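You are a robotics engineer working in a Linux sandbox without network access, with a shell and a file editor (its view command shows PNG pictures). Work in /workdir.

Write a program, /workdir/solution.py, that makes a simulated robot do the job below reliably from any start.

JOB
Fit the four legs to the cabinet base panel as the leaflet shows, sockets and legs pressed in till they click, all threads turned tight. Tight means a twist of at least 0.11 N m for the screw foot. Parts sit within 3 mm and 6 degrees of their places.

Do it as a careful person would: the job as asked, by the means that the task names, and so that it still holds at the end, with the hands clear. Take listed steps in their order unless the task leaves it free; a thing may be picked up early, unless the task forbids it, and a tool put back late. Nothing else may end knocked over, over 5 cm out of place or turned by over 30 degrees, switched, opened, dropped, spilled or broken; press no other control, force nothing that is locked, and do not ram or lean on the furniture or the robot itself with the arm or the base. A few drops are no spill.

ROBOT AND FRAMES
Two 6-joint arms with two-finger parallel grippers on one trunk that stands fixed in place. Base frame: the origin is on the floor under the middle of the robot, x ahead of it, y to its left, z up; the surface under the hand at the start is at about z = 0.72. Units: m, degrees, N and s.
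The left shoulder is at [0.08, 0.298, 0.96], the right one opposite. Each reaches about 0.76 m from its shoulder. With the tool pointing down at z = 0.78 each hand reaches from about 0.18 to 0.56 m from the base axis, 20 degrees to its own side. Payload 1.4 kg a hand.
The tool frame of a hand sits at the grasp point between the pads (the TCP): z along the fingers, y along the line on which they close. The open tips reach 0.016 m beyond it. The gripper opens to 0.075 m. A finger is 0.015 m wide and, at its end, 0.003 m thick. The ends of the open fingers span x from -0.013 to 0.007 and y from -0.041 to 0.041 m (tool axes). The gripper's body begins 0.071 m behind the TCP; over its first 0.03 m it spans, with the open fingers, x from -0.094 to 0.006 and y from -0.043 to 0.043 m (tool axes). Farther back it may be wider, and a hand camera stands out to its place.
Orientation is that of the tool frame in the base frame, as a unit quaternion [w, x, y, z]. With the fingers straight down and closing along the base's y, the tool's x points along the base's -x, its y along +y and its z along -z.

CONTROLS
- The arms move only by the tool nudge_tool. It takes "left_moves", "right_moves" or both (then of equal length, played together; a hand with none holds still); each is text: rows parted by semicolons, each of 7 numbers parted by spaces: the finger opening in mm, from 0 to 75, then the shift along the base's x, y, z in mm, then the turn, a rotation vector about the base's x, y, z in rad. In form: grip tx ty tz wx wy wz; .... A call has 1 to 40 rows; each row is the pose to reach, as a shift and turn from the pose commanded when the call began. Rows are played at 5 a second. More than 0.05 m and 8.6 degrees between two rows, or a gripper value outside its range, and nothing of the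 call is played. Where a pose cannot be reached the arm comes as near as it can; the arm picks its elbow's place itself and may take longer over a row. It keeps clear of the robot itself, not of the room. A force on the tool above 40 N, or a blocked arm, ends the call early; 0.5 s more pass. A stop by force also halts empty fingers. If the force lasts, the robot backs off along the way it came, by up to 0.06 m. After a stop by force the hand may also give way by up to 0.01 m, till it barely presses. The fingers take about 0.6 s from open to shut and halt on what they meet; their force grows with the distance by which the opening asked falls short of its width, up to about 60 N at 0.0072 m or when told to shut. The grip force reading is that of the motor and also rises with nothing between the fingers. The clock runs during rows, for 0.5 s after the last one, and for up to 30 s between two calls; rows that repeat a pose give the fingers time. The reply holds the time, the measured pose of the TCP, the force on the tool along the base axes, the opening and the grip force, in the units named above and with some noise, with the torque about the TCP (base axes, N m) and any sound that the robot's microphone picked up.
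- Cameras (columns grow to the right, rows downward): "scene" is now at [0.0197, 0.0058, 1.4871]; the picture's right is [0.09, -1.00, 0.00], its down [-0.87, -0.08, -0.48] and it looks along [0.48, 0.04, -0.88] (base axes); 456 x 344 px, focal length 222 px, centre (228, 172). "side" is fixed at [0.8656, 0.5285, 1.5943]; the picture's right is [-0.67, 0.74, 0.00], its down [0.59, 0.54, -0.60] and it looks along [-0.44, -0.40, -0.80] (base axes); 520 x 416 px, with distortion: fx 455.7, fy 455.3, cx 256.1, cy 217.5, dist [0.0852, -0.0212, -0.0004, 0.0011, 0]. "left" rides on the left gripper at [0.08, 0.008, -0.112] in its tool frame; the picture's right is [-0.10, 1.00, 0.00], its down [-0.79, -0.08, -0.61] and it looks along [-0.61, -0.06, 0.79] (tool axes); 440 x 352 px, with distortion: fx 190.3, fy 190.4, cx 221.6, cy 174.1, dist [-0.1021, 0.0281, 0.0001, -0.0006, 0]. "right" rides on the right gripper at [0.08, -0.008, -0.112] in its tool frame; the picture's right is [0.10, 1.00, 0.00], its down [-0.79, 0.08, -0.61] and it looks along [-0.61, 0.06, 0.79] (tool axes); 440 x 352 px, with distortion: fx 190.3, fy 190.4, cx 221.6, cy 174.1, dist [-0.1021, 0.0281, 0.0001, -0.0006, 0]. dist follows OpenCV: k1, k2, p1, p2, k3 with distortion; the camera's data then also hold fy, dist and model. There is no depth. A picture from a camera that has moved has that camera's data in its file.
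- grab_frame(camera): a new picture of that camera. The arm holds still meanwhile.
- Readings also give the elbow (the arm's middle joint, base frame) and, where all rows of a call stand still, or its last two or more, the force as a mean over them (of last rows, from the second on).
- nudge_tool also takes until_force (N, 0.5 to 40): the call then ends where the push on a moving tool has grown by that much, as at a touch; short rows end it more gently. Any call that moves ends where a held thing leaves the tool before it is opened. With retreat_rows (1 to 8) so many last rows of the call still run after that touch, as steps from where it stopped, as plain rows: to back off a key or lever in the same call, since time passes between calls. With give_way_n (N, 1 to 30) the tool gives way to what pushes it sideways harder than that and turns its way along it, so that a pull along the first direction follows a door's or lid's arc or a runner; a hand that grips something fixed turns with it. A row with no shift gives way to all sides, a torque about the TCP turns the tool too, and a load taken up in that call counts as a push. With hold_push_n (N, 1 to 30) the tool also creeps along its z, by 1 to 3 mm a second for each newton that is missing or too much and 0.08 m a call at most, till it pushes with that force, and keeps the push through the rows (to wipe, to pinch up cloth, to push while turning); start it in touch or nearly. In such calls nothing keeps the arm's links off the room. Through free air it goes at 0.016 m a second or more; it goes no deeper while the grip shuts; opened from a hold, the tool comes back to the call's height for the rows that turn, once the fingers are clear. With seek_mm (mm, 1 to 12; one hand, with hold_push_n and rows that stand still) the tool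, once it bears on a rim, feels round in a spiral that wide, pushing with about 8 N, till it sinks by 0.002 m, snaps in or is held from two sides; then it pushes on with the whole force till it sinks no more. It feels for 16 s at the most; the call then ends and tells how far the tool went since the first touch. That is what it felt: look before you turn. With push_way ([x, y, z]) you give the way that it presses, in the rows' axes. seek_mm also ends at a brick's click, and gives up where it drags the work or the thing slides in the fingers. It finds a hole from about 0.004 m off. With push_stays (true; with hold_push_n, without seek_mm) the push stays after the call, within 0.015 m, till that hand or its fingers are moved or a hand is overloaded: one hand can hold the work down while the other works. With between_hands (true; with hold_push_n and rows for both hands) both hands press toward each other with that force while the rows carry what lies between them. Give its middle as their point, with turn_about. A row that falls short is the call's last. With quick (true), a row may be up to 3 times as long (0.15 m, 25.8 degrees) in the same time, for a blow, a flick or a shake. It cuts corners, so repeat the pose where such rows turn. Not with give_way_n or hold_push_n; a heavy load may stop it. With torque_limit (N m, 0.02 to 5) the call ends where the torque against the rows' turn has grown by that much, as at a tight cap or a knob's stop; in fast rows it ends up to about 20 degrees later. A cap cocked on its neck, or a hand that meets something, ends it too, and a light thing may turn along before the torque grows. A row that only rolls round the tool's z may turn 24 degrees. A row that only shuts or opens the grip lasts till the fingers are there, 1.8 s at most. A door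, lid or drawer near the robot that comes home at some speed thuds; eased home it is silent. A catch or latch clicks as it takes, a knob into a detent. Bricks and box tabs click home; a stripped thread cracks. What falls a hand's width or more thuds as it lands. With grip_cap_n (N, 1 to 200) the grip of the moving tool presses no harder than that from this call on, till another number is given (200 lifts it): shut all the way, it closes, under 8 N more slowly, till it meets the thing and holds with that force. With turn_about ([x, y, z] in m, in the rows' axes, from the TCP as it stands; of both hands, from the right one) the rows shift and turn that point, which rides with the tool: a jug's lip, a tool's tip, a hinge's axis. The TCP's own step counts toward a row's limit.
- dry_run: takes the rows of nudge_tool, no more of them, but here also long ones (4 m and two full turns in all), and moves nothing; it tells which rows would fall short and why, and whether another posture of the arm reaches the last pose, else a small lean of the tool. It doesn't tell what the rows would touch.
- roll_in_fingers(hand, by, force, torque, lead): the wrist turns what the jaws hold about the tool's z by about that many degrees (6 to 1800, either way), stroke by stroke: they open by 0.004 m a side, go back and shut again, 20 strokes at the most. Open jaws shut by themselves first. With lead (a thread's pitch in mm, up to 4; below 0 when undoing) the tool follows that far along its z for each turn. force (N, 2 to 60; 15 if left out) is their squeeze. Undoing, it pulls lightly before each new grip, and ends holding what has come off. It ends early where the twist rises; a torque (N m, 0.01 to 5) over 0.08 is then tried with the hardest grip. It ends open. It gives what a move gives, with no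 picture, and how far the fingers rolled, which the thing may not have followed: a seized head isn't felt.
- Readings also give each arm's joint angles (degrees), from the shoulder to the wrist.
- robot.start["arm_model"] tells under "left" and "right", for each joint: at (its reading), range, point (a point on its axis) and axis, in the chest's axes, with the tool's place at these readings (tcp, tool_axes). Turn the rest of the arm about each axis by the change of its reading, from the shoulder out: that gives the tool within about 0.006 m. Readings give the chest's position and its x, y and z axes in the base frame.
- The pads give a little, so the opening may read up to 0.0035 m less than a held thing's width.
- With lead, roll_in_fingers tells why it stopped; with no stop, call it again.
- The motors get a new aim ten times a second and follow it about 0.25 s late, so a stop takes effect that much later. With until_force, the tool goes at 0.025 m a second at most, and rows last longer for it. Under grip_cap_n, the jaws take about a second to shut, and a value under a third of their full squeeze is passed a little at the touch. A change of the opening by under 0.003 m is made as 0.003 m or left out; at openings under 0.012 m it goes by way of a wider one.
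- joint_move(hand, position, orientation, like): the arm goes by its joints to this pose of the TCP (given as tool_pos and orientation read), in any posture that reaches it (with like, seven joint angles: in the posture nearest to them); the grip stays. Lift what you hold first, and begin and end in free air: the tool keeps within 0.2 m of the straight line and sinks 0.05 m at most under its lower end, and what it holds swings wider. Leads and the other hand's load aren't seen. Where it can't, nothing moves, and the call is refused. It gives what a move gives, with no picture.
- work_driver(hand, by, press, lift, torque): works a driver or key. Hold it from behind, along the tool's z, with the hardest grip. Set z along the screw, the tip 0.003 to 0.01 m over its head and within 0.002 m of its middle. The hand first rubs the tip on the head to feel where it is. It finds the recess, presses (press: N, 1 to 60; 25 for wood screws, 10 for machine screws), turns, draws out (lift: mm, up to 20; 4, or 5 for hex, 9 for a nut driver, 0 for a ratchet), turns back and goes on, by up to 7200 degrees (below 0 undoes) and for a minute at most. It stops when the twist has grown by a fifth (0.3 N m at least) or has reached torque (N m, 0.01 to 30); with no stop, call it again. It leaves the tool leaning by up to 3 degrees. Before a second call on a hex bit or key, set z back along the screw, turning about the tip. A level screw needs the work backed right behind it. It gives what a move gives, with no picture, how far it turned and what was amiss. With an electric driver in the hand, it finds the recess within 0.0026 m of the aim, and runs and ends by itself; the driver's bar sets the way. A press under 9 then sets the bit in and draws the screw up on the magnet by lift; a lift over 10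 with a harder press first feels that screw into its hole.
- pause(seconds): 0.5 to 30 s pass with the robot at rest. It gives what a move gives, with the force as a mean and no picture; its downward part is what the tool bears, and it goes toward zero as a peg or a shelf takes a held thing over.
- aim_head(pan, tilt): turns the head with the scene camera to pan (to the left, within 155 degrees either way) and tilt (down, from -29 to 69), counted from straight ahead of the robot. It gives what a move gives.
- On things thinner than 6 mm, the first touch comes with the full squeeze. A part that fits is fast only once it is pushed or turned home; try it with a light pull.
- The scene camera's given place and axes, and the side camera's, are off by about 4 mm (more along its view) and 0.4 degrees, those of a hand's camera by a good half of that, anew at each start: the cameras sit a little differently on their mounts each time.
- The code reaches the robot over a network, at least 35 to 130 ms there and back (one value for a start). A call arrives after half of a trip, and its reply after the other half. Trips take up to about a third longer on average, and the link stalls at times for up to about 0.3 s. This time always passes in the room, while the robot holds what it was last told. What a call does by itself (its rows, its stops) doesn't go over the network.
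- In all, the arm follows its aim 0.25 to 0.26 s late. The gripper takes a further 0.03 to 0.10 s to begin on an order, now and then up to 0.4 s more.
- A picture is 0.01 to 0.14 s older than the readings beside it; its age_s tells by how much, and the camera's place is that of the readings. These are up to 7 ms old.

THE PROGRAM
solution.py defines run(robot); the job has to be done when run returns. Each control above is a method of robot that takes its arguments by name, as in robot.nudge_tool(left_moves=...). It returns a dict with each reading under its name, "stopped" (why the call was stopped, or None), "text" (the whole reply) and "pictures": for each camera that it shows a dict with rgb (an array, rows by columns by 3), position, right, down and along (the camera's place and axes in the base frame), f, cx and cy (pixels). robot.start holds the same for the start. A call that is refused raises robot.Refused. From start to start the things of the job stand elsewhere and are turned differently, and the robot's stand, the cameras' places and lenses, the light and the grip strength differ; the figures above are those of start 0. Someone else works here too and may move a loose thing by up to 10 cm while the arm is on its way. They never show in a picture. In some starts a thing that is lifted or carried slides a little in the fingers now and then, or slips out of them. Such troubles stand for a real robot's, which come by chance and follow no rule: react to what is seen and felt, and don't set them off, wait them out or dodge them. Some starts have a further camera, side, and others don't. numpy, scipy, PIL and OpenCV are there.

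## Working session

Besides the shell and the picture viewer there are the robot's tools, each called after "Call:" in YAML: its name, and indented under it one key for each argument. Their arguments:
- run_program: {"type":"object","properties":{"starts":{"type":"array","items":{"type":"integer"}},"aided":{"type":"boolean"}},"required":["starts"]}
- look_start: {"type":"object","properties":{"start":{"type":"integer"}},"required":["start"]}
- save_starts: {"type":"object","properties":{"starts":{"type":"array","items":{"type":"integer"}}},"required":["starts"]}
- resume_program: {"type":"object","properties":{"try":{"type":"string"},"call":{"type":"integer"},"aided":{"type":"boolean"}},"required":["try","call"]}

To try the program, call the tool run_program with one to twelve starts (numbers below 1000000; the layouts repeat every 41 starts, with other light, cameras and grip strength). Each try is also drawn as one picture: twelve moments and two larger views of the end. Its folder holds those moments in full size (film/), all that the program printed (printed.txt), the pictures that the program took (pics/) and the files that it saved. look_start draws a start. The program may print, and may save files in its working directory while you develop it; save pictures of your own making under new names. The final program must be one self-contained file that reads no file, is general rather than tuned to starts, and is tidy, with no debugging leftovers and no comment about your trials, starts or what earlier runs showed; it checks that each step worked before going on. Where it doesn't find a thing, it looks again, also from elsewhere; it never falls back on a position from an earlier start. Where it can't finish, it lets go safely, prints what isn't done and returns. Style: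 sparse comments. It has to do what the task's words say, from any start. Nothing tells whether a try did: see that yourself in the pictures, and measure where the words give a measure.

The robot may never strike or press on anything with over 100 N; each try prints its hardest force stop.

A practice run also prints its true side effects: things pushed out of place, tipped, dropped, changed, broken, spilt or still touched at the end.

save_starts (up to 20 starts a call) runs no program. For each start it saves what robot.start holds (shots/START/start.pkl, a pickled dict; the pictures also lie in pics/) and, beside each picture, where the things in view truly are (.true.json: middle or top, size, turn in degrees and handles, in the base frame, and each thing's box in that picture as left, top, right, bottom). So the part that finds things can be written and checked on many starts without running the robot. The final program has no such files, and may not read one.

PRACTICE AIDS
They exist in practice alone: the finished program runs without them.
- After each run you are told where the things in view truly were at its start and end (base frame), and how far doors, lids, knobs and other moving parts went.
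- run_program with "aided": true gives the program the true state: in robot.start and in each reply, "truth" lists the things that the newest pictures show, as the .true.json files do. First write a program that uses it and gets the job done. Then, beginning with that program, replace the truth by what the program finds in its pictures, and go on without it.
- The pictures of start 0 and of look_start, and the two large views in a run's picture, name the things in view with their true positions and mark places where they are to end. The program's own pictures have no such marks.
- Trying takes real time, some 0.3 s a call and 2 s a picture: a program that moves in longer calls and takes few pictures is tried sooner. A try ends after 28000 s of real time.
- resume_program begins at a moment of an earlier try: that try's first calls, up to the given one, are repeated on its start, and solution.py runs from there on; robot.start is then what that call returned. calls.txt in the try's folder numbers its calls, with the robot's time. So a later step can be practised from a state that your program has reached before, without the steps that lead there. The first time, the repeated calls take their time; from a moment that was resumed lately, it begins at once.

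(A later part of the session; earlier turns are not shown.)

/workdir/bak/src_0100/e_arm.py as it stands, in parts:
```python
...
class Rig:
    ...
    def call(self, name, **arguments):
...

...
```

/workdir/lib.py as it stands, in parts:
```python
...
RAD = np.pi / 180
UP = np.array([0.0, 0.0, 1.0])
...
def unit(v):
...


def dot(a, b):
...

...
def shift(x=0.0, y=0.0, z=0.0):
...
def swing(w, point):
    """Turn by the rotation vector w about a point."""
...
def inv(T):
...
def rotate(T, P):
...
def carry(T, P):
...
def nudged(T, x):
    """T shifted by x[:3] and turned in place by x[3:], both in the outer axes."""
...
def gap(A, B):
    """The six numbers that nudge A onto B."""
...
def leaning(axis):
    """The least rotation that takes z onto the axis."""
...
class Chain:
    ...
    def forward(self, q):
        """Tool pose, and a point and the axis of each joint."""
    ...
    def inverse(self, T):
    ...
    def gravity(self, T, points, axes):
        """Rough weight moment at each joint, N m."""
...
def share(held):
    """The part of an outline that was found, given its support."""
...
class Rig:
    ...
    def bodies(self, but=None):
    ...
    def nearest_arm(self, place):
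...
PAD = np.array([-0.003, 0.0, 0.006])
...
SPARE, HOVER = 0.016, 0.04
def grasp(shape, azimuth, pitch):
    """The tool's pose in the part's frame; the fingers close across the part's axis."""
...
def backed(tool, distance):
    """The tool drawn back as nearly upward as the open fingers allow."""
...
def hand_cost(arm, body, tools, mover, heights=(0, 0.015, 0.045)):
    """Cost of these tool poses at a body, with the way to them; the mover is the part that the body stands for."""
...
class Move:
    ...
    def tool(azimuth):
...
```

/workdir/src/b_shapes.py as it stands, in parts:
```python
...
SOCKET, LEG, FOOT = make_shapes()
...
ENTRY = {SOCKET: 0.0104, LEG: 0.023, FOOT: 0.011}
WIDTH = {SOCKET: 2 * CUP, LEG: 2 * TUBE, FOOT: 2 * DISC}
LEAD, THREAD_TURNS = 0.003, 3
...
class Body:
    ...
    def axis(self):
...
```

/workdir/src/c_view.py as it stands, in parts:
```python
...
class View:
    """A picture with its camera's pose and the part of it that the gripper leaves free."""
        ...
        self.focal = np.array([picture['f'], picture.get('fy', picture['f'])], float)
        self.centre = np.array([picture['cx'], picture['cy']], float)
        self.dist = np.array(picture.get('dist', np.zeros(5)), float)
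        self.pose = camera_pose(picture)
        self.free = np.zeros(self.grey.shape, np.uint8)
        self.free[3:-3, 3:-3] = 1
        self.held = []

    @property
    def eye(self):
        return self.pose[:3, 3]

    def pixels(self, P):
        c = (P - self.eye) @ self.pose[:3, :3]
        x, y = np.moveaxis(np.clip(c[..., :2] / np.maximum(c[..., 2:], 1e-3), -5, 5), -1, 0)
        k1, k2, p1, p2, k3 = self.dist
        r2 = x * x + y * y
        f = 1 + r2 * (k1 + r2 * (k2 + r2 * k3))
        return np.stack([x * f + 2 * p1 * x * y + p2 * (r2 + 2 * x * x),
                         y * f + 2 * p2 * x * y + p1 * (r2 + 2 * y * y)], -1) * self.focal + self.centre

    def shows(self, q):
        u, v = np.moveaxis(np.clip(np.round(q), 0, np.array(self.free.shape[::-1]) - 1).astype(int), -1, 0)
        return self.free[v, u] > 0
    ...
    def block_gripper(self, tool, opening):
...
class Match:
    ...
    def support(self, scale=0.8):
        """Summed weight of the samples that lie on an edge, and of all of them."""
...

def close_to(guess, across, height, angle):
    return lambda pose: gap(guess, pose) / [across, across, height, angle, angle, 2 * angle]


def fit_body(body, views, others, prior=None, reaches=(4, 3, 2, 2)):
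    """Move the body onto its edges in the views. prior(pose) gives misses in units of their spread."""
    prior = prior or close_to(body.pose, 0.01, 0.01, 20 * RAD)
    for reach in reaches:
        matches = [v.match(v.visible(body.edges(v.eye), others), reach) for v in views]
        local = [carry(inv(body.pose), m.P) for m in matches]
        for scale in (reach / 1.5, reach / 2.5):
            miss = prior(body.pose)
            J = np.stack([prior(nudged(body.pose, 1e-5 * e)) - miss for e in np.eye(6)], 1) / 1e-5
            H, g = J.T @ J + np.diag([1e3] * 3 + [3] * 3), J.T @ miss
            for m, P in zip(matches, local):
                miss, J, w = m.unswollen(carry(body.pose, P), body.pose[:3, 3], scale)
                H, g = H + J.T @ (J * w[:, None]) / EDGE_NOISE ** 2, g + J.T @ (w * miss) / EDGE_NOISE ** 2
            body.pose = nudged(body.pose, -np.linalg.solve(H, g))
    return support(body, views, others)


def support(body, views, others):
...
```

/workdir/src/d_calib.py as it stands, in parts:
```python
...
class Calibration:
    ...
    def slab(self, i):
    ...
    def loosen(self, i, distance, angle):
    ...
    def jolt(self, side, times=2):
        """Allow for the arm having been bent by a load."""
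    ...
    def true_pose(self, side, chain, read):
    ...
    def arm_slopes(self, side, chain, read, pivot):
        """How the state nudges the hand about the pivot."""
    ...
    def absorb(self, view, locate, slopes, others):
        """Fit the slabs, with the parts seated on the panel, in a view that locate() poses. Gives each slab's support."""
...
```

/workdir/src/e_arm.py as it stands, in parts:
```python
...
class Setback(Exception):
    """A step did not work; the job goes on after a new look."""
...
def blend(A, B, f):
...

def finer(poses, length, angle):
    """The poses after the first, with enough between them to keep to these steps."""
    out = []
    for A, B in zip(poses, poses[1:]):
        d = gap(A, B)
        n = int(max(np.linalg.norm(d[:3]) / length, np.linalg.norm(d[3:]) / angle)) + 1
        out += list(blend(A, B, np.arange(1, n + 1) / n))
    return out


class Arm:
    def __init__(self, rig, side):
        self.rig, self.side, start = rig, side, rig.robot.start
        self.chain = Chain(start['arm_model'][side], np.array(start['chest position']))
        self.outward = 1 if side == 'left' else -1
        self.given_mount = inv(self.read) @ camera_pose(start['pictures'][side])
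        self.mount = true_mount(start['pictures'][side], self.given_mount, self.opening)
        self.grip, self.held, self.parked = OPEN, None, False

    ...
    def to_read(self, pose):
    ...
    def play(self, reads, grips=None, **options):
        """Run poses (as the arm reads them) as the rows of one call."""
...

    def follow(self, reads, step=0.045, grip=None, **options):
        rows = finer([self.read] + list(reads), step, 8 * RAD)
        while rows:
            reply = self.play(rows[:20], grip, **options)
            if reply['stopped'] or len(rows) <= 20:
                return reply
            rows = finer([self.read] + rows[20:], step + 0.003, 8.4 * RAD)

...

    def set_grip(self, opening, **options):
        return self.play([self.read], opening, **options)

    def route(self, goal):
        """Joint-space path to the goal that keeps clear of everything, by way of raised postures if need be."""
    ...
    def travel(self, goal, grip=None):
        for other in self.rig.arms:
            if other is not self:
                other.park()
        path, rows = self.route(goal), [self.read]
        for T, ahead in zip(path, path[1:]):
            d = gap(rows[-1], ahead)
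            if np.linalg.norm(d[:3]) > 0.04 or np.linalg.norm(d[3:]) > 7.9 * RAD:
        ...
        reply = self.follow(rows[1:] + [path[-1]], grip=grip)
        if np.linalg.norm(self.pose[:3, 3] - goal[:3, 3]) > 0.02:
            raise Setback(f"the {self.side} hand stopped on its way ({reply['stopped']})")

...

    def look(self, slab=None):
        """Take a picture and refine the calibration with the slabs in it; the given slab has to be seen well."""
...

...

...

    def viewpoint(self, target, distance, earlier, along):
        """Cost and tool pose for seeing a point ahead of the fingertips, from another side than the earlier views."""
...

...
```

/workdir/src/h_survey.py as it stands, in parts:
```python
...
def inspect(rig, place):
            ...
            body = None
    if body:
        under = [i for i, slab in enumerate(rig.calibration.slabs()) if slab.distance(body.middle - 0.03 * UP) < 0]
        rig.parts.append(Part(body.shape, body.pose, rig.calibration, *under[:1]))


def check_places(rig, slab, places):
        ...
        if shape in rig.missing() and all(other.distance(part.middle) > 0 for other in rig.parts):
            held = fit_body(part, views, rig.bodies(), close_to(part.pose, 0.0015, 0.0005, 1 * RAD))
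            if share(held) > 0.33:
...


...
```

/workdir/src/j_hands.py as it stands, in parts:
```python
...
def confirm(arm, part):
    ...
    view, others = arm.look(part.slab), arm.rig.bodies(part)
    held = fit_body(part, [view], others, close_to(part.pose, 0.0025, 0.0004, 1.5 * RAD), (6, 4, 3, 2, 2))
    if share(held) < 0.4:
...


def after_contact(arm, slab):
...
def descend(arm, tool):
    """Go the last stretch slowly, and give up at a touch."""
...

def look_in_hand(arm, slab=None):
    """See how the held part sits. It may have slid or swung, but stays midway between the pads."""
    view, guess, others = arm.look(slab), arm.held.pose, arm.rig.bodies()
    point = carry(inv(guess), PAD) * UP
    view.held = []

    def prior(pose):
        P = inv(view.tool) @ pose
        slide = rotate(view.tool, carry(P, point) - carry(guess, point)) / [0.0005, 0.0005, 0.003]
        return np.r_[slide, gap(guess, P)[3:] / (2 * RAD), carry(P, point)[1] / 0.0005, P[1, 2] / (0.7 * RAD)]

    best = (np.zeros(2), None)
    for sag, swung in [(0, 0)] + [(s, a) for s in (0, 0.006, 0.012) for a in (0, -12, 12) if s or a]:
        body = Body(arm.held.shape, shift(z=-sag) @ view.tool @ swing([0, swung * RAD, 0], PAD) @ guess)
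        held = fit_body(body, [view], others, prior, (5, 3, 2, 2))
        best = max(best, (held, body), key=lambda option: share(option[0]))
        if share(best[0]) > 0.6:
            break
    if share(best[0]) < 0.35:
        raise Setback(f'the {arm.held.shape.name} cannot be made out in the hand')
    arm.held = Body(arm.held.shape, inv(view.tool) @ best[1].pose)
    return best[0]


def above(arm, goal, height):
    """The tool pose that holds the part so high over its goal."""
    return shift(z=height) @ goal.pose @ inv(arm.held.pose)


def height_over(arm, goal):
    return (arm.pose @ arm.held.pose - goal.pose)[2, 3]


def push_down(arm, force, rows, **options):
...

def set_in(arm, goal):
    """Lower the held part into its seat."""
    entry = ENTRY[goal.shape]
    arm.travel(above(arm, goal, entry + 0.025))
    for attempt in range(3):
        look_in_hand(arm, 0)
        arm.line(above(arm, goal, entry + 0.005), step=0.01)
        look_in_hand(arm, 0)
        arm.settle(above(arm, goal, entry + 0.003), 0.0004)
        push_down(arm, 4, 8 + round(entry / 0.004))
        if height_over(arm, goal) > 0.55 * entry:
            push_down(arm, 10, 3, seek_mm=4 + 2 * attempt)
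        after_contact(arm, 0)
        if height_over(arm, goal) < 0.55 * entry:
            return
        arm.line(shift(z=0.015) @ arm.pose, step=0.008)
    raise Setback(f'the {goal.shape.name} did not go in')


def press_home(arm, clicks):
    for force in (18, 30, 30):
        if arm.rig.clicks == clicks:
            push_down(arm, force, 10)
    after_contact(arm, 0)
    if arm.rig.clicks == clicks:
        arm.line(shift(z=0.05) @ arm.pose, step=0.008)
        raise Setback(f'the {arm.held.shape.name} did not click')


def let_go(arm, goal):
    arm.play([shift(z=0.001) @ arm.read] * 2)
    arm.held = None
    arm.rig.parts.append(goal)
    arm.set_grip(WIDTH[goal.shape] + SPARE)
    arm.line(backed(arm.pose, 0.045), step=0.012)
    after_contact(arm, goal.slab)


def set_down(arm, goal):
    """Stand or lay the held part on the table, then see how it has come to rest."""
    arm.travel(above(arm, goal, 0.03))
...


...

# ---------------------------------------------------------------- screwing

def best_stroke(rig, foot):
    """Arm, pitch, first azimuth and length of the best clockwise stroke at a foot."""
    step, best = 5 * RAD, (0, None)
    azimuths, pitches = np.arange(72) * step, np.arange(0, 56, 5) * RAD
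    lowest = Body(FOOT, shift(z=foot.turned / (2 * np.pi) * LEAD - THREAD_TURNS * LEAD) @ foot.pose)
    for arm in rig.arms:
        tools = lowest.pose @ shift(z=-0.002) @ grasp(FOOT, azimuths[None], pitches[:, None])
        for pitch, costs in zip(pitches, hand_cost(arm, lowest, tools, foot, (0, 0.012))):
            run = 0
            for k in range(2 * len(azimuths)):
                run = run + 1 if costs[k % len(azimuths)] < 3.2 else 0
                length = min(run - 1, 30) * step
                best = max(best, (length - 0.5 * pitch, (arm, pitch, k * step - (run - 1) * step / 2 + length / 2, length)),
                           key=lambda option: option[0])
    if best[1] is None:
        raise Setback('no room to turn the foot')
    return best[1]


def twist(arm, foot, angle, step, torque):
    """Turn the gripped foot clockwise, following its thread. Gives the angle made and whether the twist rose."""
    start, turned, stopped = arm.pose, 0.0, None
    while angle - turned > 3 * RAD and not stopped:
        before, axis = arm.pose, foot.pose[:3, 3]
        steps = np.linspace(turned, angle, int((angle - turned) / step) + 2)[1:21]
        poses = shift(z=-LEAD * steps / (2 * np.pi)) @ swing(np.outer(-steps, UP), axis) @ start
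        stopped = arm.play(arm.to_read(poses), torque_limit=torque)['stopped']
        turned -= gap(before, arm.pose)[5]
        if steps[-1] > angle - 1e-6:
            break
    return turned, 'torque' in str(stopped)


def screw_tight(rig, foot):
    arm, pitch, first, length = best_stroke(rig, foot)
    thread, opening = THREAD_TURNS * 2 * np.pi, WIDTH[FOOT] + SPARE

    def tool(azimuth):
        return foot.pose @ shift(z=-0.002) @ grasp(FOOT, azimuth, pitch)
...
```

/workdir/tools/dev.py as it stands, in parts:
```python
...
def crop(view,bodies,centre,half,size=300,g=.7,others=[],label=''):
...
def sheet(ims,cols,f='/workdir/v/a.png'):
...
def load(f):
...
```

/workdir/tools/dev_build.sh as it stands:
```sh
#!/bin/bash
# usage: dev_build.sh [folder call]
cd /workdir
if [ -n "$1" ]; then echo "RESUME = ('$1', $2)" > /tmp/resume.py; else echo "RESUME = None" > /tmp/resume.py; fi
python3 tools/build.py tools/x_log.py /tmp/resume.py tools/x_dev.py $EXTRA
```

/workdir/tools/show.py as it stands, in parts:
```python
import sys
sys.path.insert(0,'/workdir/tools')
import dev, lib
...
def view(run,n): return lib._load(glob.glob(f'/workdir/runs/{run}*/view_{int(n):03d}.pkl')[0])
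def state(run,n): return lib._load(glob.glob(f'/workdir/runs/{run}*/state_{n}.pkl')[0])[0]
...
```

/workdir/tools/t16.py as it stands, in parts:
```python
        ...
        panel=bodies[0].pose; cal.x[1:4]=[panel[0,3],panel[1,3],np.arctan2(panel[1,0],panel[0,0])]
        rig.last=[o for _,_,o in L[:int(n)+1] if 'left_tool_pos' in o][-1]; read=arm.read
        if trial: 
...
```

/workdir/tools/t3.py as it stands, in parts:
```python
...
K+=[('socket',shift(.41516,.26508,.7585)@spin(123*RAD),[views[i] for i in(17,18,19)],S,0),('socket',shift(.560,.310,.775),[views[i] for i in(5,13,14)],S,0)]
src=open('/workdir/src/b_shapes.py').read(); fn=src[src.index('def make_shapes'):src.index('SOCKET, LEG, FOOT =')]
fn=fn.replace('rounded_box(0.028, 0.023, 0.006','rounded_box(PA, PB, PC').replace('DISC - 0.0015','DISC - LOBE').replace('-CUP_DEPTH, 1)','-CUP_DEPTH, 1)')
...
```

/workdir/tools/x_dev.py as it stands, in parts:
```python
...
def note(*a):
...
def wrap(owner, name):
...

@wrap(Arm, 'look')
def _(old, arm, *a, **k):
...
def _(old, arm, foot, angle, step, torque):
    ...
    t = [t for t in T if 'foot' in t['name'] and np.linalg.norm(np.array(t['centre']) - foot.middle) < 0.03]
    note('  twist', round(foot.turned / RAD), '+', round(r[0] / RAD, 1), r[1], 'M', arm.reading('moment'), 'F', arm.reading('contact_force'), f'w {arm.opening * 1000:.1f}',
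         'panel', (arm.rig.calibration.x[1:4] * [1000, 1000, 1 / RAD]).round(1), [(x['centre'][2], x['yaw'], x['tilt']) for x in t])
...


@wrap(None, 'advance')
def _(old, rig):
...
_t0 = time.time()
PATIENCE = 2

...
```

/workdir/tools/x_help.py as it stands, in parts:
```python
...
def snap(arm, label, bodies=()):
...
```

```bash
cd /workdir && cat > /tmp/t.py <<'EOF'
import sys; sys.path.insert(0,'/workdir/tools')
from show import *
L=pickle.load(open(glob.glob(f'/workdir/runs/015*/log.pkl')[0],'rb'))
ims=[]
for st,n in [(331,333),(331,336),(331,344),(331,351),(364,369),(364,374),(364,381),(364,390),(451,455),(451,464),(451,473),(451,482)]:
    rig=state('015',st); label,v,bodies=view('015',n); cal=rig.calibration; arm=rig.nearest_arm(v.tool[:3,3])
    rig.last=[o for _,_,o in L[:int(n)+1] if 'left_tool_pos' in o][-1]; read=arm.read
    def locate():
        v.tool=cal.true_pose(arm.side,arm.chain,read); v.pose=v.tool@arm.mount
    locate(); T0=v.tool
    cal.jolt(arm.side,10); cal.loosen(0,.002,.01)
    s=cal.absorb(v,locate,cal.arm_slopes(arm.side,arm.chain,read,v.eye),rig.parts)
    d=gap(T0,v.tool); _,pts,axes=arm.chain.forward(arm.chain.inverse(read))
    J=np.c_[np.cross(axes,T0[:3,3]-pts),axes].T
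    print(n,{i:round(share(h),2) for i,h in s.items()},d*np.repeat([1000,1/RAD],3),'joints',np.linalg.solve(J,d)/RAD,'g',arm.chain.gravity(read,pts,axes))
    ims.append(crop(v,[cal.slab(0)]+[p for p in rig.parts if p.seat is not None],carry(v.pose,[0,0,1]),220/v.focal[0],390,label=str(n),others=[]))
sheet(ims,4)
EOF
python3 /tmp/t.py
```

```text
333 {0: np.float64(0.79), 1: np.float64(0.75)} [-3.83 -1.1  -2.15  0.01  0.3  -0.2 ] joints [-0.04 -2.81  6.03 -3.13 -0.    0.27] g [ 0.   14.28  6.01  0.47 -0.32  0.  ]
336 {0: np.float64(0.83), 1: np.float64(0.67)} [-2.22 -0.3  -0.76  0.1   0.16  0.47] joints [-0.05 -0.16  0.45  0.37  0.33 -0.67] g [ 0.   14.4   6.02  0.47 -0.32  0.  ]
344 {0: np.float64(0.51), 1: np.float64(0.61)} [ 5.91 -5.36  8.67  1.42 -1.23 -0.61] joints [-0.89 -1.04  1.04 -1.75  1.19  0.36] g [ 0.   14.31  6.02  0.47 -0.32 -0.  ]
351 {0: np.float64(0.43), 1: np.float64(0.59)} [-9.55 -0.86  0.71  2.83 -1.86 -3.33] joints [ -0.27 -17.    35.77 -25.75   1.06   5.98] g [ 0.   14.31  6.    0.46 -0.32 -0.  ]
369 {0: np.float64(0.82), 1: np.float64(0.83)} [-2.18 -0.24 -1.07 -0.08  0.16  0.25] joints [ 0.01 -0.45  1.02 -0.17  0.06 -0.33] g [ 0.   14.24  6.06  0.52 -0.27  0.  ]
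374 {0: np.float64(0.77), 1: np.float64(0.82)} [ 2.15  1.13  4.28  0.07 -0.63  0.29] joints [ 0.06  0.32 -1.46  0.74  0.05 -0.33] g [ 0.   14.18  6.08  0.54 -0.27  0.  ]
381 {0: np.float64(0.78), 1: np.float64(0.85)} [ 3.38  2.36 -0.67 -0.02  0.23  0.89] joints [ 0.09  2.49 -4.81  3.22  0.37 -0.97] g [ 0.   13.82  6.03  0.53 -0.27  0.  ]
390 {0: np.float64(0.74), 1: np.float64(0.71)} [ 5.06  3.34 -0.66 -0.09  0.24  1.39] joints [ 0.13  3.75 -7.35  4.94  0.54 -1.58] g [ 0.   13.88  6.05  0.55 -0.27  0.  ]
455 {0: np.float64(0.74), 1: np.float64(0.98)} [-0.1   2.53  0.23 -0.11 -0.11  0.17] joints [ 0.25 -0.92  1.77 -1.09 -0.07  0.11] g [ 0.   14.11  5.8   0.25 -0.34 -0.  ]
464 {0: np.float64(0.7), 1: np.float64(0.98)} [-0.72  2.3  -2.15  0.03  0.29  0.2 ] joints [ 0.21 -0.09  0.59 -0.19 -0.09 -0.03] g [ 0.   14.02  5.83  0.28 -0.34 -0.  ]
473 {0: np.float64(0.66), 1: np.float64(0.98)} [ 2.97  0.68  3.91 -0.44 -0.65  0.2 ] joints [ 0.22  0.01 -0.85  0.08 -0.14 -0.01] g [ 0.   14.02  5.82  0.27 -0.34 -0.  ]
482 {0: np.float64(0.7), 1: np.float64(0.98)} [ 2.07  0.92  2.51 -0.23 -0.49  0.28] joints [ 0.17  0.1  -0.71  0.21  0.01 -0.18] g [ 0.   13.96  5.8   0.26 -0.34 -0.  ]
```

View /workdir/v/a.png

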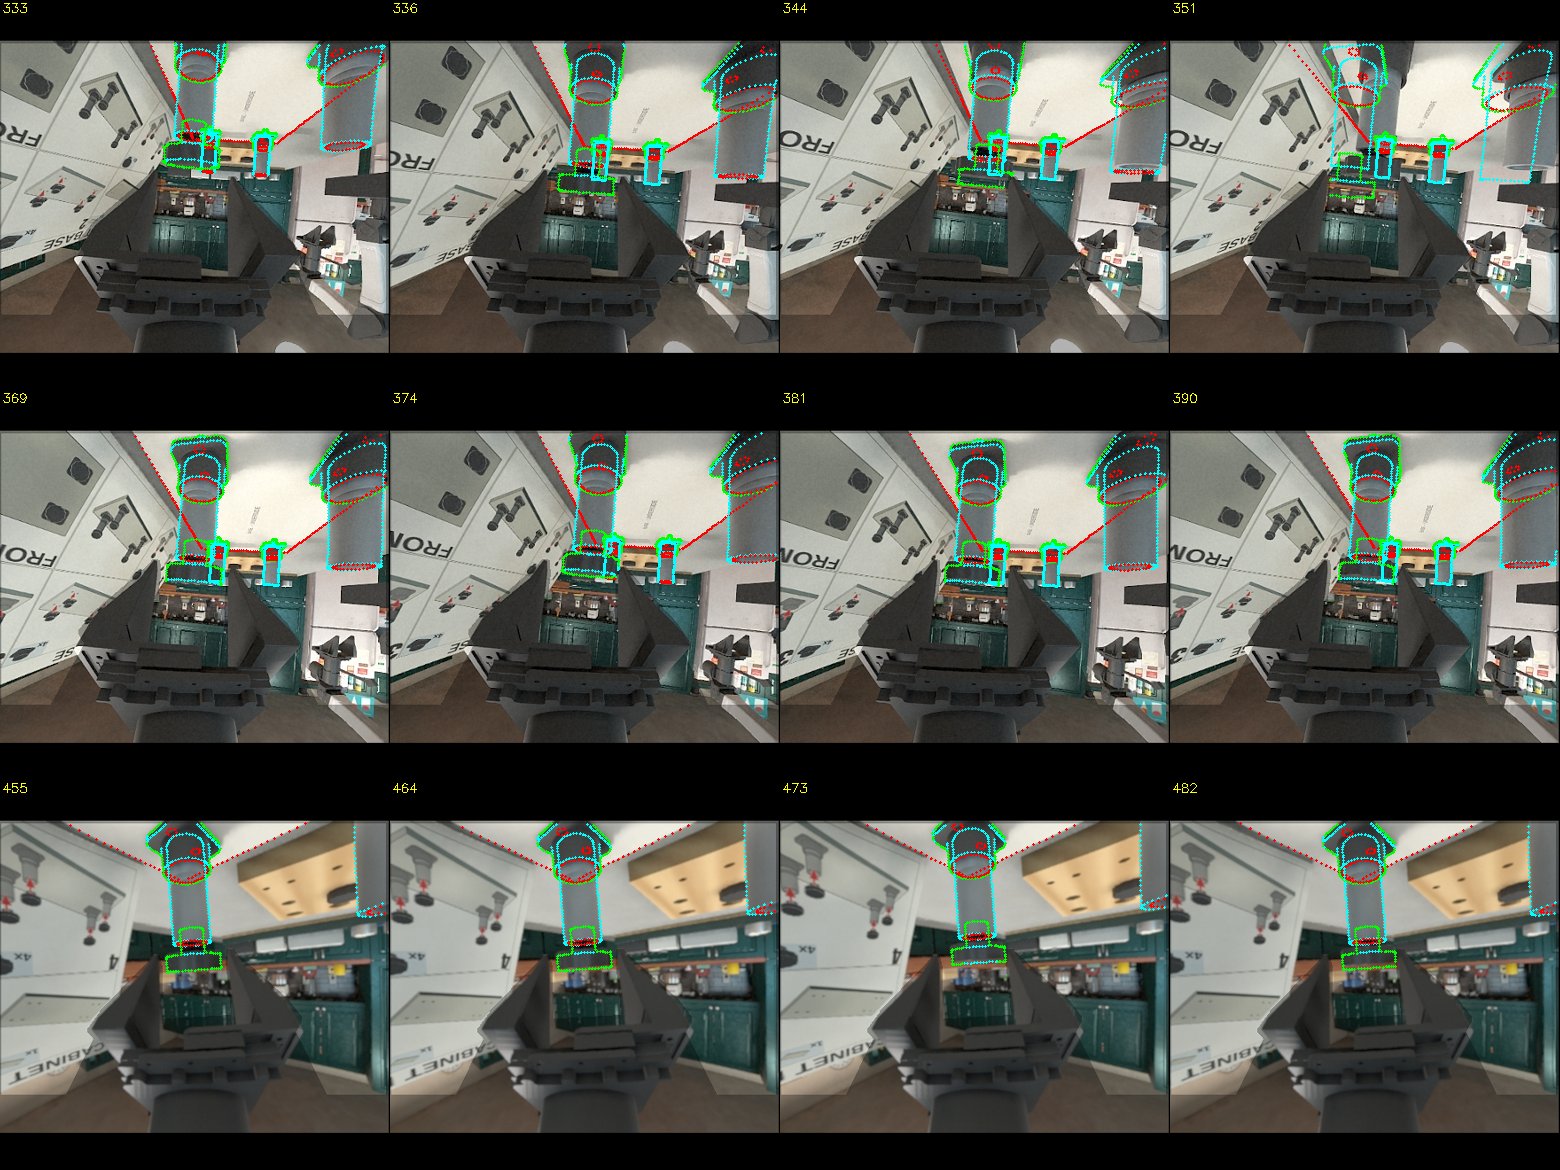

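```bash
cd /workdir && ls runs/015_start0/pics | wc -l; ls runs/015_start0/pics | sed -n 150,190p | tr '\n' ' '; python3 - <<'EOF'
import glob,json,pickle
L=pickle.load(open('/workdir/runs/015_start0/log.pkl','rb'))
print(L[344][2].keys()); print(L[344][2]['text'])
for n in (333,336,344,351,360,369,374,381,390,455,464,473,482): print(n, L[n][2].get('time_s'), L[n-1][2].get('time_s'), L[n][2]['text'][:200].replace('\n',' '))
EOF
grep -n -E "^(33[5-9]|34[0-5]) " runs/015_start0/calls.txt | cut -c1-200
```

```text
260
378_right.png 386_right.json 386_right.png 394_right.json 394_right.png 403_right.json 403_right.png 407_scene.json 407_scene.png 410_right.json 410_right.png 412_right.json 412_right.png 417_right.json 417_right.png 425_right.json 425_right.png 434_right.json 434_right.png 443_right.json 443_right.png 450_right.json 450_right.png 459_right.json 459_right.png 474_left.json 474_left.png 479_left.json 479_left.png 485_left.json 485_left.png 487_left.json 487_left.png 489_left.json 489_left.png 499_left.json 499_left.png 501_left.json 501_left.png 511_left.json 511_left.png dict_keys(['stopped', 'text', 'taken', 'truth'])
taken
333 None 554.2 taken
336 None 557.4 taken
344 None 571.2 taken
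351 None 583.6 taken
360 None 598.2 taken
369 None 619.1 taken
374 None 629.5 taken
381 None 642.8 taken
390 None 656.1 taken
455 None 752.9 taken
464 None 768.3 taken
473 None 783.1 taken
482 None 800.3 taken
335:335 557.4 s nudge_tool
336:336 557.4 s grab_frame
337:337 558.2 s nudge_tool
338:338 559.0 s nudge_tool
339:339 559.7 s nudge_tool
340:340 561.7 s nudge_tool
341:341 566.4 s nudge_tool
342:342 567.4 s nudge_tool
343:343 571.2 s nudge_tool
344:344 571.2 s grab_frame
345:345 572.0 s nudge_tool
```

```bash
cd /workdir && for f in 376 378 386 394 403 410 412 417 425 434 499 501 511; do python3 -c "
import json,glob
for f in glob.glob('/workdir/runs/015_start0/pics/${f}_*.json'):
    j=json.load(open(f)); print(f[-14:], {k:v for k,v in j.items() if k in('age_s','position','along')})"; done; python3 - <<'EOF'
import sys; sys.path.insert(0,'/workdir/tools')
from show import *
L=pickle.load(open(glob.glob(f'/workdir/runs/015*/log.pkl')[0],'rb'))
k=L[343][1]; rows=np.array([[float(x) for x in r.split()] for r in k['right_moves'].split(';')])
rig=state('015',331); arm=rig.arms[1]; rig.last=L[342][2]; A=arm.read
T=nudged(A,rows[:,1:]/np.repeat([1000,1],3)); print(arm.chain.inverse(T)/RAD)
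print(L[343][2]['text'])
EOF
```

```text
378_right.json {'position': [0.6089, -0.2282, 0.8455], 'along': [0.0679, 0.9966, 0.0462], 'age_s': 0.039}
386_right.json {'position': [0.6048, -0.2301, 0.8413], 'along': [0.08, 0.9954, 0.0519], 'age_s': 0.032}
394_right.json {'position': [0.6053, -0.2297, 0.8441], 'along': [0.0744, 0.9964, 0.0407], 'age_s': 0.023}
403_right.json {'position': [0.6046, -0.2298, 0.836], 'along': [0.0635, 0.9972, 0.04], 'age_s': 0.024}
410_right.json {'position': [0.5965, -0.2276, 0.8787], 'along': [0.1425, 0.9887, -0.0483], 'age_s': 0.02}
412_right.json {'position': [0.5974, -0.2281, 0.8545], 'along': [0.1427, 0.9886, -0.0475], 'age_s': 0.039}
417_right.json {'position': [0.596, -0.2281, 0.8558], 'along': [0.158, 0.9866, -0.0416], 'age_s': 0.031}
425_right.json {'position': [0.5838, -0.2334, 0.8542], 'along': [0.1712, 0.9837, -0.0551], 'age_s': 0.017}
434_right.json {'position': [0.587, -0.233, 0.8546], 'along': [0.1758, 0.9834, -0.0444], 'age_s': 0.037}
/499_left.json {'position': [0.5254, 0.0676, 0.8759], 'along': [0.6056, 0.7958, -0.005], 'age_s': 0.046}
/501_left.json {'position': [0.5279, 0.0649, 0.8482], 'along': [0.6006, 0.7996, 0.0004], 'age_s': 0.026}
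/511_left.json {'position': [0.5253, 0.0656, 0.8483], 'along': [0.6129, 0.7901, 0.0059], 'age_s': 0.026}
[[ 30.64  58.31  59.59  27.35 -43.57  38.74]
 [ 29.7   53.99  68.93  16.85 -38.33  30.49]
 [ 28.55  50.91  75.73   8.87 -32.45  23.25]
 [ 27.22  48.65  80.78   2.87 -26.06  16.79]
 [ 25.73  47.02  84.43  -1.48 -19.28  10.93]
 [ 24.1   45.93  86.89  -4.38 -12.22   5.47]
 [ 22.4   45.33  88.24  -5.97  -4.99   0.25]
 [ 20.65  45.21  88.53  -6.3    2.32  -4.86]
 [ 18.92  45.54  87.77  -5.39   9.6  -10.  ]
 [ 17.24  46.36  85.94  -3.21  16.76 -15.32]
 [ 15.67  47.68  82.96   0.35  23.7  -20.96]
 [ 14.25  49.57  78.71   5.45  30.32 -27.1 ]
 [ 12.99  52.18  72.93  12.34  36.49 -33.93]
 [ 11.93  55.76  65.09  21.44  42.08 -41.66]
 [ 11.08  60.93  54.02  33.5   46.96 -50.52]
 [ 10.43  69.89  35.31  50.83  50.93 -60.63]]
time_s: 571.2
left_tool_pos: [0.1183, 0.4778, 0.9986]
left_orientation: [-0.01, -0.589, 0.808, -0.025]
left_contact_force: [0.2, 0.1, -0.1]
left_moment: [0.04, -0.04, 0.03]
left_gripper_width: 0.0749
left_grasp_force: 0.0
left_joint angles: [-73.0, -6.4, 0.0, 106.9, 82.2, 88.5, -0.9]
left_elbow: [0.0569, 0.291, 1.222]
right_tool_pos: [0.6153, -0.0923, 0.8432]
right_orientation: [0.348, -0.579, 0.67, 0.308]
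right_contact_force: [-4.4, 0.2, -0.4]
right_moment: [-0.04, -0.05, -0.08]
right_gripper_width: 0.064
right_grasp_force: 0.1
right_joint angles: [10.1, 69.6, 0.0, 36.5, 50.0, 38.4, -59.9]
right_elbow: [0.323, -0.2529, 1.0519]
right joints allow a turn about the tool's z of: [10.0, -50.0]
chest position: [-0.0002, -0.0, 0.9601]
chest axes: [[1.0, 0.0, 0.0001], [0.0, 1.0, 0.0], [-0.0001, 0.0, 1.0]]
head pan, tilt: [-0.1, 59.9]
```

```bash
cd /workdir && python3 - <<'EOF'
def sub(f,a,b):
    s=open(f).read(); assert s.count(a)==1,(f,a,s.count(a)); open(f,'w').write(s.replace(a,b))
def between(f,a,b,new):
    s=open(f).read(); i=s.index(a); j=s.index(b,i) if b else len(s); open(f,'w').write(s[:i]+new+s[j:])
F='src/e_arm.py'
between(F,'def finer(','class Arm:','''def step_sizes(poses):
    """Distance and angle from each pose to the next."""
    cos = (np.einsum('nij,nij->n', poses[1:, :3, :3], poses[:-1, :3, :3]) - 1) / 2
    return np.linalg.norm(np.diff(poses[:, :3, 3], axis=0), axis=1), np.arccos(np.clip(cos, -1, 1))


''')
between(F,'    def follow(','    def set_grip(','''    def paced(self, reads, step, angle):
        """Rows along a path that keep to these steps, hurry no joint and end softly, lest the links swing."""
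        path = np.array([self.read, *reads])
        counts = (np.max(np.divide(step_sizes(path), [[step], [angle]]), 0) * 3 + 1).astype(int)
        path = np.vstack([path[:1]] + [blend(A, B, np.arange(1, n + 1) / n) for A, B, n in zip(path, path[1:], counts)])
        joints = np.abs(np.diff(self.chain.inverse(path), axis=0)).max(1)
        effort = np.r_[0, np.cumsum(np.max(np.divide([*step_sizes(path), joints], [[step], [angle], [9 * RAD]]), 0) + 1e-9)]
        marks = effort[-1] - np.r_[0, 0.12, 0.5, np.arange(1.2, effort[-1])]
        at = np.interp(marks[marks > 0][::-1], effort, np.arange(len(path))) - 1e-9
        return [blend(path[int(k)], path[int(k) + 1], k % 1) for k in np.maximum(at, 0)]

    def follow(self, reads, step=0.045, angle=8 * RAD, grip=None, **options):
        while len(reads):
            rows = self.paced(reads, step, angle)
            count = min(40, np.sum(np.cumsum(step_sizes(np.array([self.read] + rows))[1]) < 172 * RAD))
            reply = self.play(rows[:count], grip, **options)
            reads = [] if reply['stopped'] else rows[count:]
        return reply

    def line(self, *poses, **options):
        return self.follow(self.to_read(np.array(poses)), **options)

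    def settle(self, pose, within=0.0007):
        for _ in range(3):
            miss = gap(self.pose, pose)
            if np.linalg.norm(miss[:3] * [1, 1, 0.5]) < within and np.linalg.norm(miss[3:]) < 0.6 * RAD:
                break
            self.line(blend(self.pose, pose, 0.7 if np.linalg.norm(miss[:3]) < 0.002 else 1), step=0.02)

''')
between(F,'        path, rows = self.route(goal), [self.read]','        if np.linalg.norm(self.pose[:3, 3] - goal','''        reply = self.follow(self.route(goal), grip=grip)
''')
between(F,'    def look(self','    def viewpoint(','''    def snap(self):
        """Take a picture and refine the calibration with the slabs in it."""
        calibration = self.rig.calibration
        view = View(self.rig.call('grab_frame', camera=self.side)['pictures'][self.side])
        read = view.pose @ inv(self.given_mount)

        def locate():
            view.tool = calibration.true_pose(self.side, self.chain, read)
            view.pose = view.tool @ self.mount
            view.held = [Body(self.held.shape, view.tool @ self.held.pose)] if self.held else []

        locate()
        view.block_gripper(view.tool, self.opening)
        slopes = calibration.arm_slopes(self.side, self.chain, read, view.eye)
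        view.support = calibration.absorb(view, locate, slopes, self.rig.parts)
        return view

    def look(self, slab=None):
        """A view in which the given slab is found, if need be some way off."""
        calibration = self.rig.calibration
        before = calibration.x.copy(), calibration.cov.copy()
        for doubt, least in ((0, 0.6), (0.004, 0.6), (0.012, 0.5)):
            if doubt:
                calibration.loosen(slab, doubt, 8 * doubt)
                calibration.jolt(self.side)
            view = self.snap()
            if slab not in view.support or share(view.support[slab]) > least:
                return view
            calibration.x, calibration.cov = before[0].copy(), before[1].copy()
        raise Setback(f'the {calibration.SHAPES[slab].name} is not where it was')

''')

F='src/c_view.py'
sub(F,'''def close_to(guess, across, height, angle):
    return lambda pose: gap(guess, pose) / [across, across, height, angle, angle, 2 * angle]
''','''def close_to(guess, across, height, tilt, spun=3 * RAD):
    return lambda pose: gap(guess, pose) / [across, across, height, tilt, tilt, spun]
''')
sub(F,"close_to(body.pose, 0.01, 0.01, 20 * RAD)","close_to(body.pose, 0.01, 0.01, 20 * RAD, 40 * RAD)")

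F='src/b_shapes.py'
sub(F,'''    @property
    def surface(self):
        return carry(self.pose, self.shape.surface)
''','''    @property
    def plumb(self):
        return abs(self.axis[2]) > np.cos(0.6 * RAD)

    @property
    def surface(self):
        return carry(self.pose, self.shape.surface)
''')

F='src/h_survey.py'
sub(F,'''    if body:
        under =''','''    if body and abs(body.axis[2]) > np.cos(4 * RAD):
        body.pose = swing(np.cross(body.axis, UP * np.sign(body.axis[2])), body.middle) @ body.pose
        fit_body(body, views, others, close_to(body.pose, 0.003, 0.003, 0.1 * RAD), (2, 2))
    if body:
        under =''')
sub(F,"close_to(part.pose, 0.0015, 0.0005, 1 * RAD)","close_to(part.pose, 0.0015, 0.0005, 0.1 * RAD)")

F='src/j_hands.py'
sub(F,"close_to(part.pose, 0.0025, 0.0004, 1.5 * RAD), (6, 4, 3, 2, 2))","close_to(part.pose, 0.001, 0.001, (0.1 if part.plumb else 1) * RAD), (6, 4, 3, 2, 2))")
between(F,'def look_in_hand','def above(','''def look_in_hand(arm, slab=None):
    """See how the held part sits. It may have slid or swung, but stays midway between the pads."""
    view, guess, others = arm.look(slab), arm.held.pose, arm.rig.bodies()
    point = carry(inv(guess), PAD) * UP
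    view.held = []

    def fit(start, axes, spread, swung):
        def prior(pose):
            P = inv(view.tool) @ pose
            slide = rotate(view.tool, carry(P, point) - carry(guess, point)) @ axes / spread
            spun = dot(gap(guess, P)[3:], guess[:3, 2]) / RAD
            return np.r_[slide, (P - guess)[:3, 2] / swung, spun, carry(P, point)[1] / 0.0005, P[1, 2] / (0.7 * RAD)]

        body = Body(arm.held.shape, start)
        return fit_body(body, [view], others, prior, (5, 3, 2, 2)), inv(view.tool) @ body.pose

    sight = leaning(unit(carry(view.tool, PAD) - view.eye))
    held, pose = fit(view.tool @ guess, sight, [0.001, 0.001, 0.0002], 0.2 * RAD)
    moved = np.linalg.norm(carry(pose, point) - carry(guess, point)) > 0.0015
    for sag, swung in [(0, 0)] + [(s, a) for s in (0, 0.006, 0.012) for a in (0, -12, 12) if s or a]:
        start = shift(z=-sag) @ view.tool @ swing([0, swung * RAD, 0], PAD) @ guess
        slid = fit(start, np.eye(3), [0.0007, 0.0007, 0.004], 4 * RAD)
        if share(slid[0]) > share(held) + (-0.03 if moved else 0.07):
            (held, pose), moved = slid, False
        if share(held) > 0.6:
            break
    if share(held) < 0.35:
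        raise Setback(f'the {arm.held.shape.name} cannot be made out in the hand')
    arm.held = Body(arm.held.shape, pose)
    return held


''')
between(F,'def set_in(','def set_down(','''def set_in(arm, goal):
    """Lower the held part into its seat; where it lands on the rim, try again a little to one side."""
    entry = ENTRY[goal.shape]
    arm.travel(above(arm, goal, entry + 0.025))
    look_in_hand(arm, 0)
    for ahead, aside in 0.0018 * np.array([(0, 0), (1, 0), (-1, 0), (0, 1), (0, -1), (2, 0), (-2, 0)]):
        arm.line(above(arm, goal, entry + 0.005), step=0.012)
        look_in_hand(arm, 0)
        sight = unit((goal.middle - carry(arm.pose, arm.mount[:3, 3])) * [1, 1, 0])
        arm.settle(shift(*ahead * sight + aside * np.cross(UP, sight)) @ above(arm, goal, entry + 0.003), 0.0005)
        for force, rows in ((4, 8 + round(entry / 0.003)), (9, 5)):
            push_down(arm, force, rows)
            if height_over(arm, goal) < 0.55 * entry:
                return
        arm.line(shift(z=0.02) @ arm.pose, step=0.008)
        after_contact(arm, 0)
    raise Setback(f'the {goal.shape.name} did not go in')


def press_home(arm, clicks):
    for force in (18, 30):
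        if arm.rig.clicks == clicks:
            push_down(arm, force, 10)
    if arm.rig.clicks == clicks:
        arm.line(shift(z=-0.02) @ arm.pose, step=0.002)
    push_down(arm, 1, 8)
    if arm.rig.clicks == clicks:
        arm.line(shift(z=0.05) @ arm.pose, step=0.008)
        after_contact(arm, 0)
        raise Setback(f'the {arm.held.shape.name} did not click')


def let_go(arm, goal):
    arm.held = None
    arm.rig.parts.append(goal)
    arm.set_grip(WIDTH[goal.shape] + SPARE)
    arm.line(backed(arm.pose, 0.045), step=0.015)
    after_contact(arm, goal.slab)


''')
between(F,'# ---------------------------------------------------------------- screwing',None,'''# ---------------------------------------------------------------- screwing

THREAD = THREAD_TURNS * 2 * np.pi


def sunk(angle):
    return shift(z=-LEAD * np.asarray(angle) / (2 * np.pi))


def best_stroke(rig, foot):
    """Arm, pitch, first azimuth and length of the best clockwise stroke at a foot."""
    step, best = 5 * RAD, (0, None)
    azimuths, pitches = np.arange(72) * step, np.arange(0, 56, 5) * RAD
    lowest = Body(FOOT, sunk(THREAD - min(foot.turned, THREAD)) @ foot.pose)
    for arm in rig.arms:
        tools = lowest.pose @ shift(z=-0.002) @ grasp(FOOT, azimuths[None], pitches[:, None])
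        for pitch, costs in zip(pitches, hand_cost(arm, lowest, tools, foot, (0, 0.012))):
            run = 0
            for k in range(2 * len(azimuths)):
                run = run + 1 if costs[k % len(azimuths)] < 3.2 else 0
                length = min(run - 1, 32) * step
                worth = length - 0.5 * pitch - 3 * max(pitch - 42 * RAD, 0) * length / np.pi
                best = max(best, (worth, (arm, pitch, k * step - (run - 1) * step / 2 + length / 2, length)),
                           key=lambda option: option[0])
    if best[1] is None:
        raise Setback('no room to turn the foot')
    return best[1]


def twist(arm, foot, angle, step, torque):
    """Turn the gripped foot clockwise, following its thread. Gives the angle made and whether the twist rose."""
    start, steps = arm.pose, np.linspace(0, angle, 40)[1:]
    poses = sunk(steps) @ swing(np.outer(-steps, UP), foot.pose[:3, 3]) @ start
    reply = arm.line(*poses, angle=step, torque_limit=torque)
    turned = -gap(start, arm.pose)[5]
    foot.pose = sunk(min(foot.turned + turned, THREAD) - min(foot.turned, THREAD)) @ foot.pose
    foot.turned += turned
    return turned, 'torque' in str(reply['stopped'])


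def thread_left(arm, foot):
    """The angle by which a foot is still to be turned, judged by its height in a picture."""
    view, body = arm.look(0), Body(FOOT, foot.pose)
    home = sunk(THREAD - min(foot.turned, THREAD)) @ foot.pose
    fits = []
    for height in (0, 0.004, 0.008):
        body.pose = shift(z=height) @ home
        held = fit_body(body, [view], arm.rig.bodies(foot), close_to(body.pose, 0.0005, 0.003, 0.2 * RAD), (3, 2, 2))
        fits.append((held[0], (body.pose - home)[2, 3] / LEAD * 2 * np.pi))
    return max(fits)[1]


def screw_tight(rig, foot):
    """Turn the foot stroke by stroke till it is down and withstands a second, slow twist."""
    arm, pitch, first, length = best_stroke(rig, foot)
    opening, jams = WIDTH[FOOT] + SPARE, 0

    def tool(azimuth):
        return foot.pose @ shift(z=-0.002) @ grasp(FOOT, azimuth, pitch)

    arm.travel(backed(tool(first), 0.025), opening)
    arm.look(0)
    descend(arm, tool(first))
    while foot.turned < 1.7 * THREAD and jams < 4:
        arm.look(0)
        arm.settle(tool(first))
        arm.set_grip(0, grip_cap_n=12)
        if abs(arm.opening - WIDTH[FOOT]) > 0.005:
            break
        slow = foot.turned + length > THREAD - 30 * RAD
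        turned, rose = twist(arm, foot, length, (4 if slow else 8) * RAD, 0.2)
        stuck = False
        if rose and length - turned > 6 * RAD:
            more, rose = twist(arm, foot, 8 * RAD, 1 * RAD, 0.1)
            turned, stuck = turned + more, rose and more < 3 * RAD
        arm.set_grip(opening)
        after_contact(arm, 0)
        if stuck and foot.turned > THREAD - 90 * RAD and thread_left(arm, foot) < 360 * RAD:
            foot.fast = True
            arm.line(backed(arm.pose, 0.04), step=0.015)
            return
        jams += stuck
        arm.line(*tool(np.linspace(first - turned, first, 30)), tool(first))
    rig.parts.remove(foot)
    raise Setback('the foot does not get tight')
''')
F='tools/x_dev.py'
sub(F,"@wrap(Arm, 'look')","@wrap(Arm, 'snap')")
sub(F,"note('  twist', round(foot.turned / RAD), '+',","note('  twist', round(foot.turned / RAD), 'by',")
sub(F,"@wrap(None, 'advance')","""@wrap(None, 'thread_left')
def _(old, arm, foot):
    r = old(arm, foot)
    note('  thread left', round(r / RAD))
    return r


@wrap(None, 'advance')""")
sub(F,"PATIENCE = 2","PATIENCE = 4")
EOF
tools/dev_build.sh && python3 -c "import solution" && python3 tools/t11.py | head -50
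```

```text
9 [0.547, -0.008] -89.0 S(0.41,0.27,26) S(0.62,0.25,26) S(0.47,-0.16,0)
10 [0.54, -0.05] -90.0 S(0.41,0.15,26) S(0.60,0.15,38) S(0.46,-0.20,0) L(0.28,0.28,90) F(0.62,0.29,55)
11 [0.53, -0.055] -90.0 S(0.40,0.24,0) S(0.45,-0.24,24) F(0.61,-0.38,55)
12 [0.547, -0.1] -88.0 S(0.41,0.15,28) S(0.39,-0.31,0) L(0.46,0.42,90) F(0.64,-0.43,0)
13 [0.49, 0.0] -90.0 S(0.33,0.21,0) S(0.39,-0.19,12)
14 [0.546, -0.107] -92.0 S(0.39,0.14,0) S(0.41,-0.21,26) L(0.34,-0.59,90)
15 [0.49, -0.05] -90.0 S(0.34,0.17,0) S(0.47,0.15,12) S(0.36,-0.26,37) L(0.46,0.45,0)
16 [0.54, 0.05] -90.0 S(0.40,0.36,0) S(0.56,0.25,11) S(0.62,-0.17,29) S(0.44,-0.14,24) L(0.54,-0.45,0) F(0.62,-0.26,56)
17 [0.54, -0.1] -90.0 S(0.39,0.17,0) S(0.39,-0.32,0) L(0.37,0.39,90)
18 [0.49, 0.0] -90.0 S(0.42,0.20,14) S(0.36,-0.18,29) F(0.57,0.33,55)
19 [0.542, -0.061] -92.0 S(0.40,0.20,0) S(0.41,-0.20,26)
20 [0.473, -0.145] 86.0 S(0.35,0.15,0) S(0.42,-0.30,0) L(0.59,0.36,90) F(0.57,0.24,56)
21 [0.49, -0.1] -90.0 S(0.36,0.12,38) S(0.53,-0.30,14) S(0.38,-0.28,36)
22 [0.482, -0.155] -89.0 S(0.34,0.07,0) S(0.42,-0.30,0) L(0.61,0.32,90) F(0.56,-0.48,56)
23 [0.491, -0.093] -87.0 S(0.33,0.20,0) S(0.39,-0.26,36) L(0.45,-0.64,90) F(0.57,0.23,56) F(0.57,-0.47,56)
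24 [0.54, -0.1] -90.0 S(0.41,0.11,29) S(0.45,-0.27,0) F(0.58,-0.61,55)
25 [0.54, 0.05] -90.0 S(0.39,0.34,0) S(0.62,0.28,7) S(0.60,-0.15,12) S(0.44,-0.15,12) F(0.58,-0.45,55)
26 [0.49, -0.1] -90.0 S(0.34,0.10,0) S(0.57,0.13,26) S(0.54,-0.31,13) S(0.35,-0.26,0) L(0.31,-0.57,90)
27 [0.49, -0.05] -90.0 S(0.34,0.18,0) S(0.34,-0.28,22) L(0.48,0.48,90) F(0.57,0.32,56)
28 [0.54, -0.096] -89.0 S(0.41,0.10,37) S(0.59,0.11,13) S(0.48,-0.20,0)
29 [0.54, -0.1] -90.0 S(0.42,0.10,48) S(0.46,-0.28,34) L(0.47,-0.64,90) F(0.38,-0.56,0)
30 [0.542, -0.061] -93.0 S(0.38,0.18,0) S(0.47,-0.16,0) L(0.42,-0.54,90)
31 [0.483, 0.004] -90.0 S(0.34,0.30,0) S(0.39,-0.19,22)
32 [0.54, 0.0] -90.0 S(0.41,0.20,46) S(0.61,-0.24,32) S(0.43,-0.14,36) F(0.62,0.32,55)
33 [0.54, 0.0] -90.0 S(0.39,0.31,0) S(0.62,0.21,39) S(0.42,-0.14,34) L(0.29,0.36,90)
34 [0.482, -0.165] -89.0 S(0.35,0.08,28) S(0.47,-0.64,48) S(0.42,-0.29,0) L(0.55,-0.65,90)
35 [0.49, -0.05] -90.0 S(0.33,0.17,0) S(0.35,-0.15,26) L(0.66,0.40,90)
36 [0.479, -0.048] -90.0 S(0.37,0.21,31) S(0.38,-0.23,36) L(0.63,-0.49,90)
37 [0.476, -0.059] -94.0 S(0.38,-0.17,0)
38 [0.49, -0.05] -90.0 S(0.43,0.15,43) S(0.56,0.16,41) S(0.37,-0.26,34) L(0.55,-0.54,90) F(0.51,0.45,55)
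39 [0.54, -0.1] -90.0 S(0.38,0.19,0) S(0.59,0.11,14) S(0.42,-0.30,18) L(0.66,0.36,90)
```

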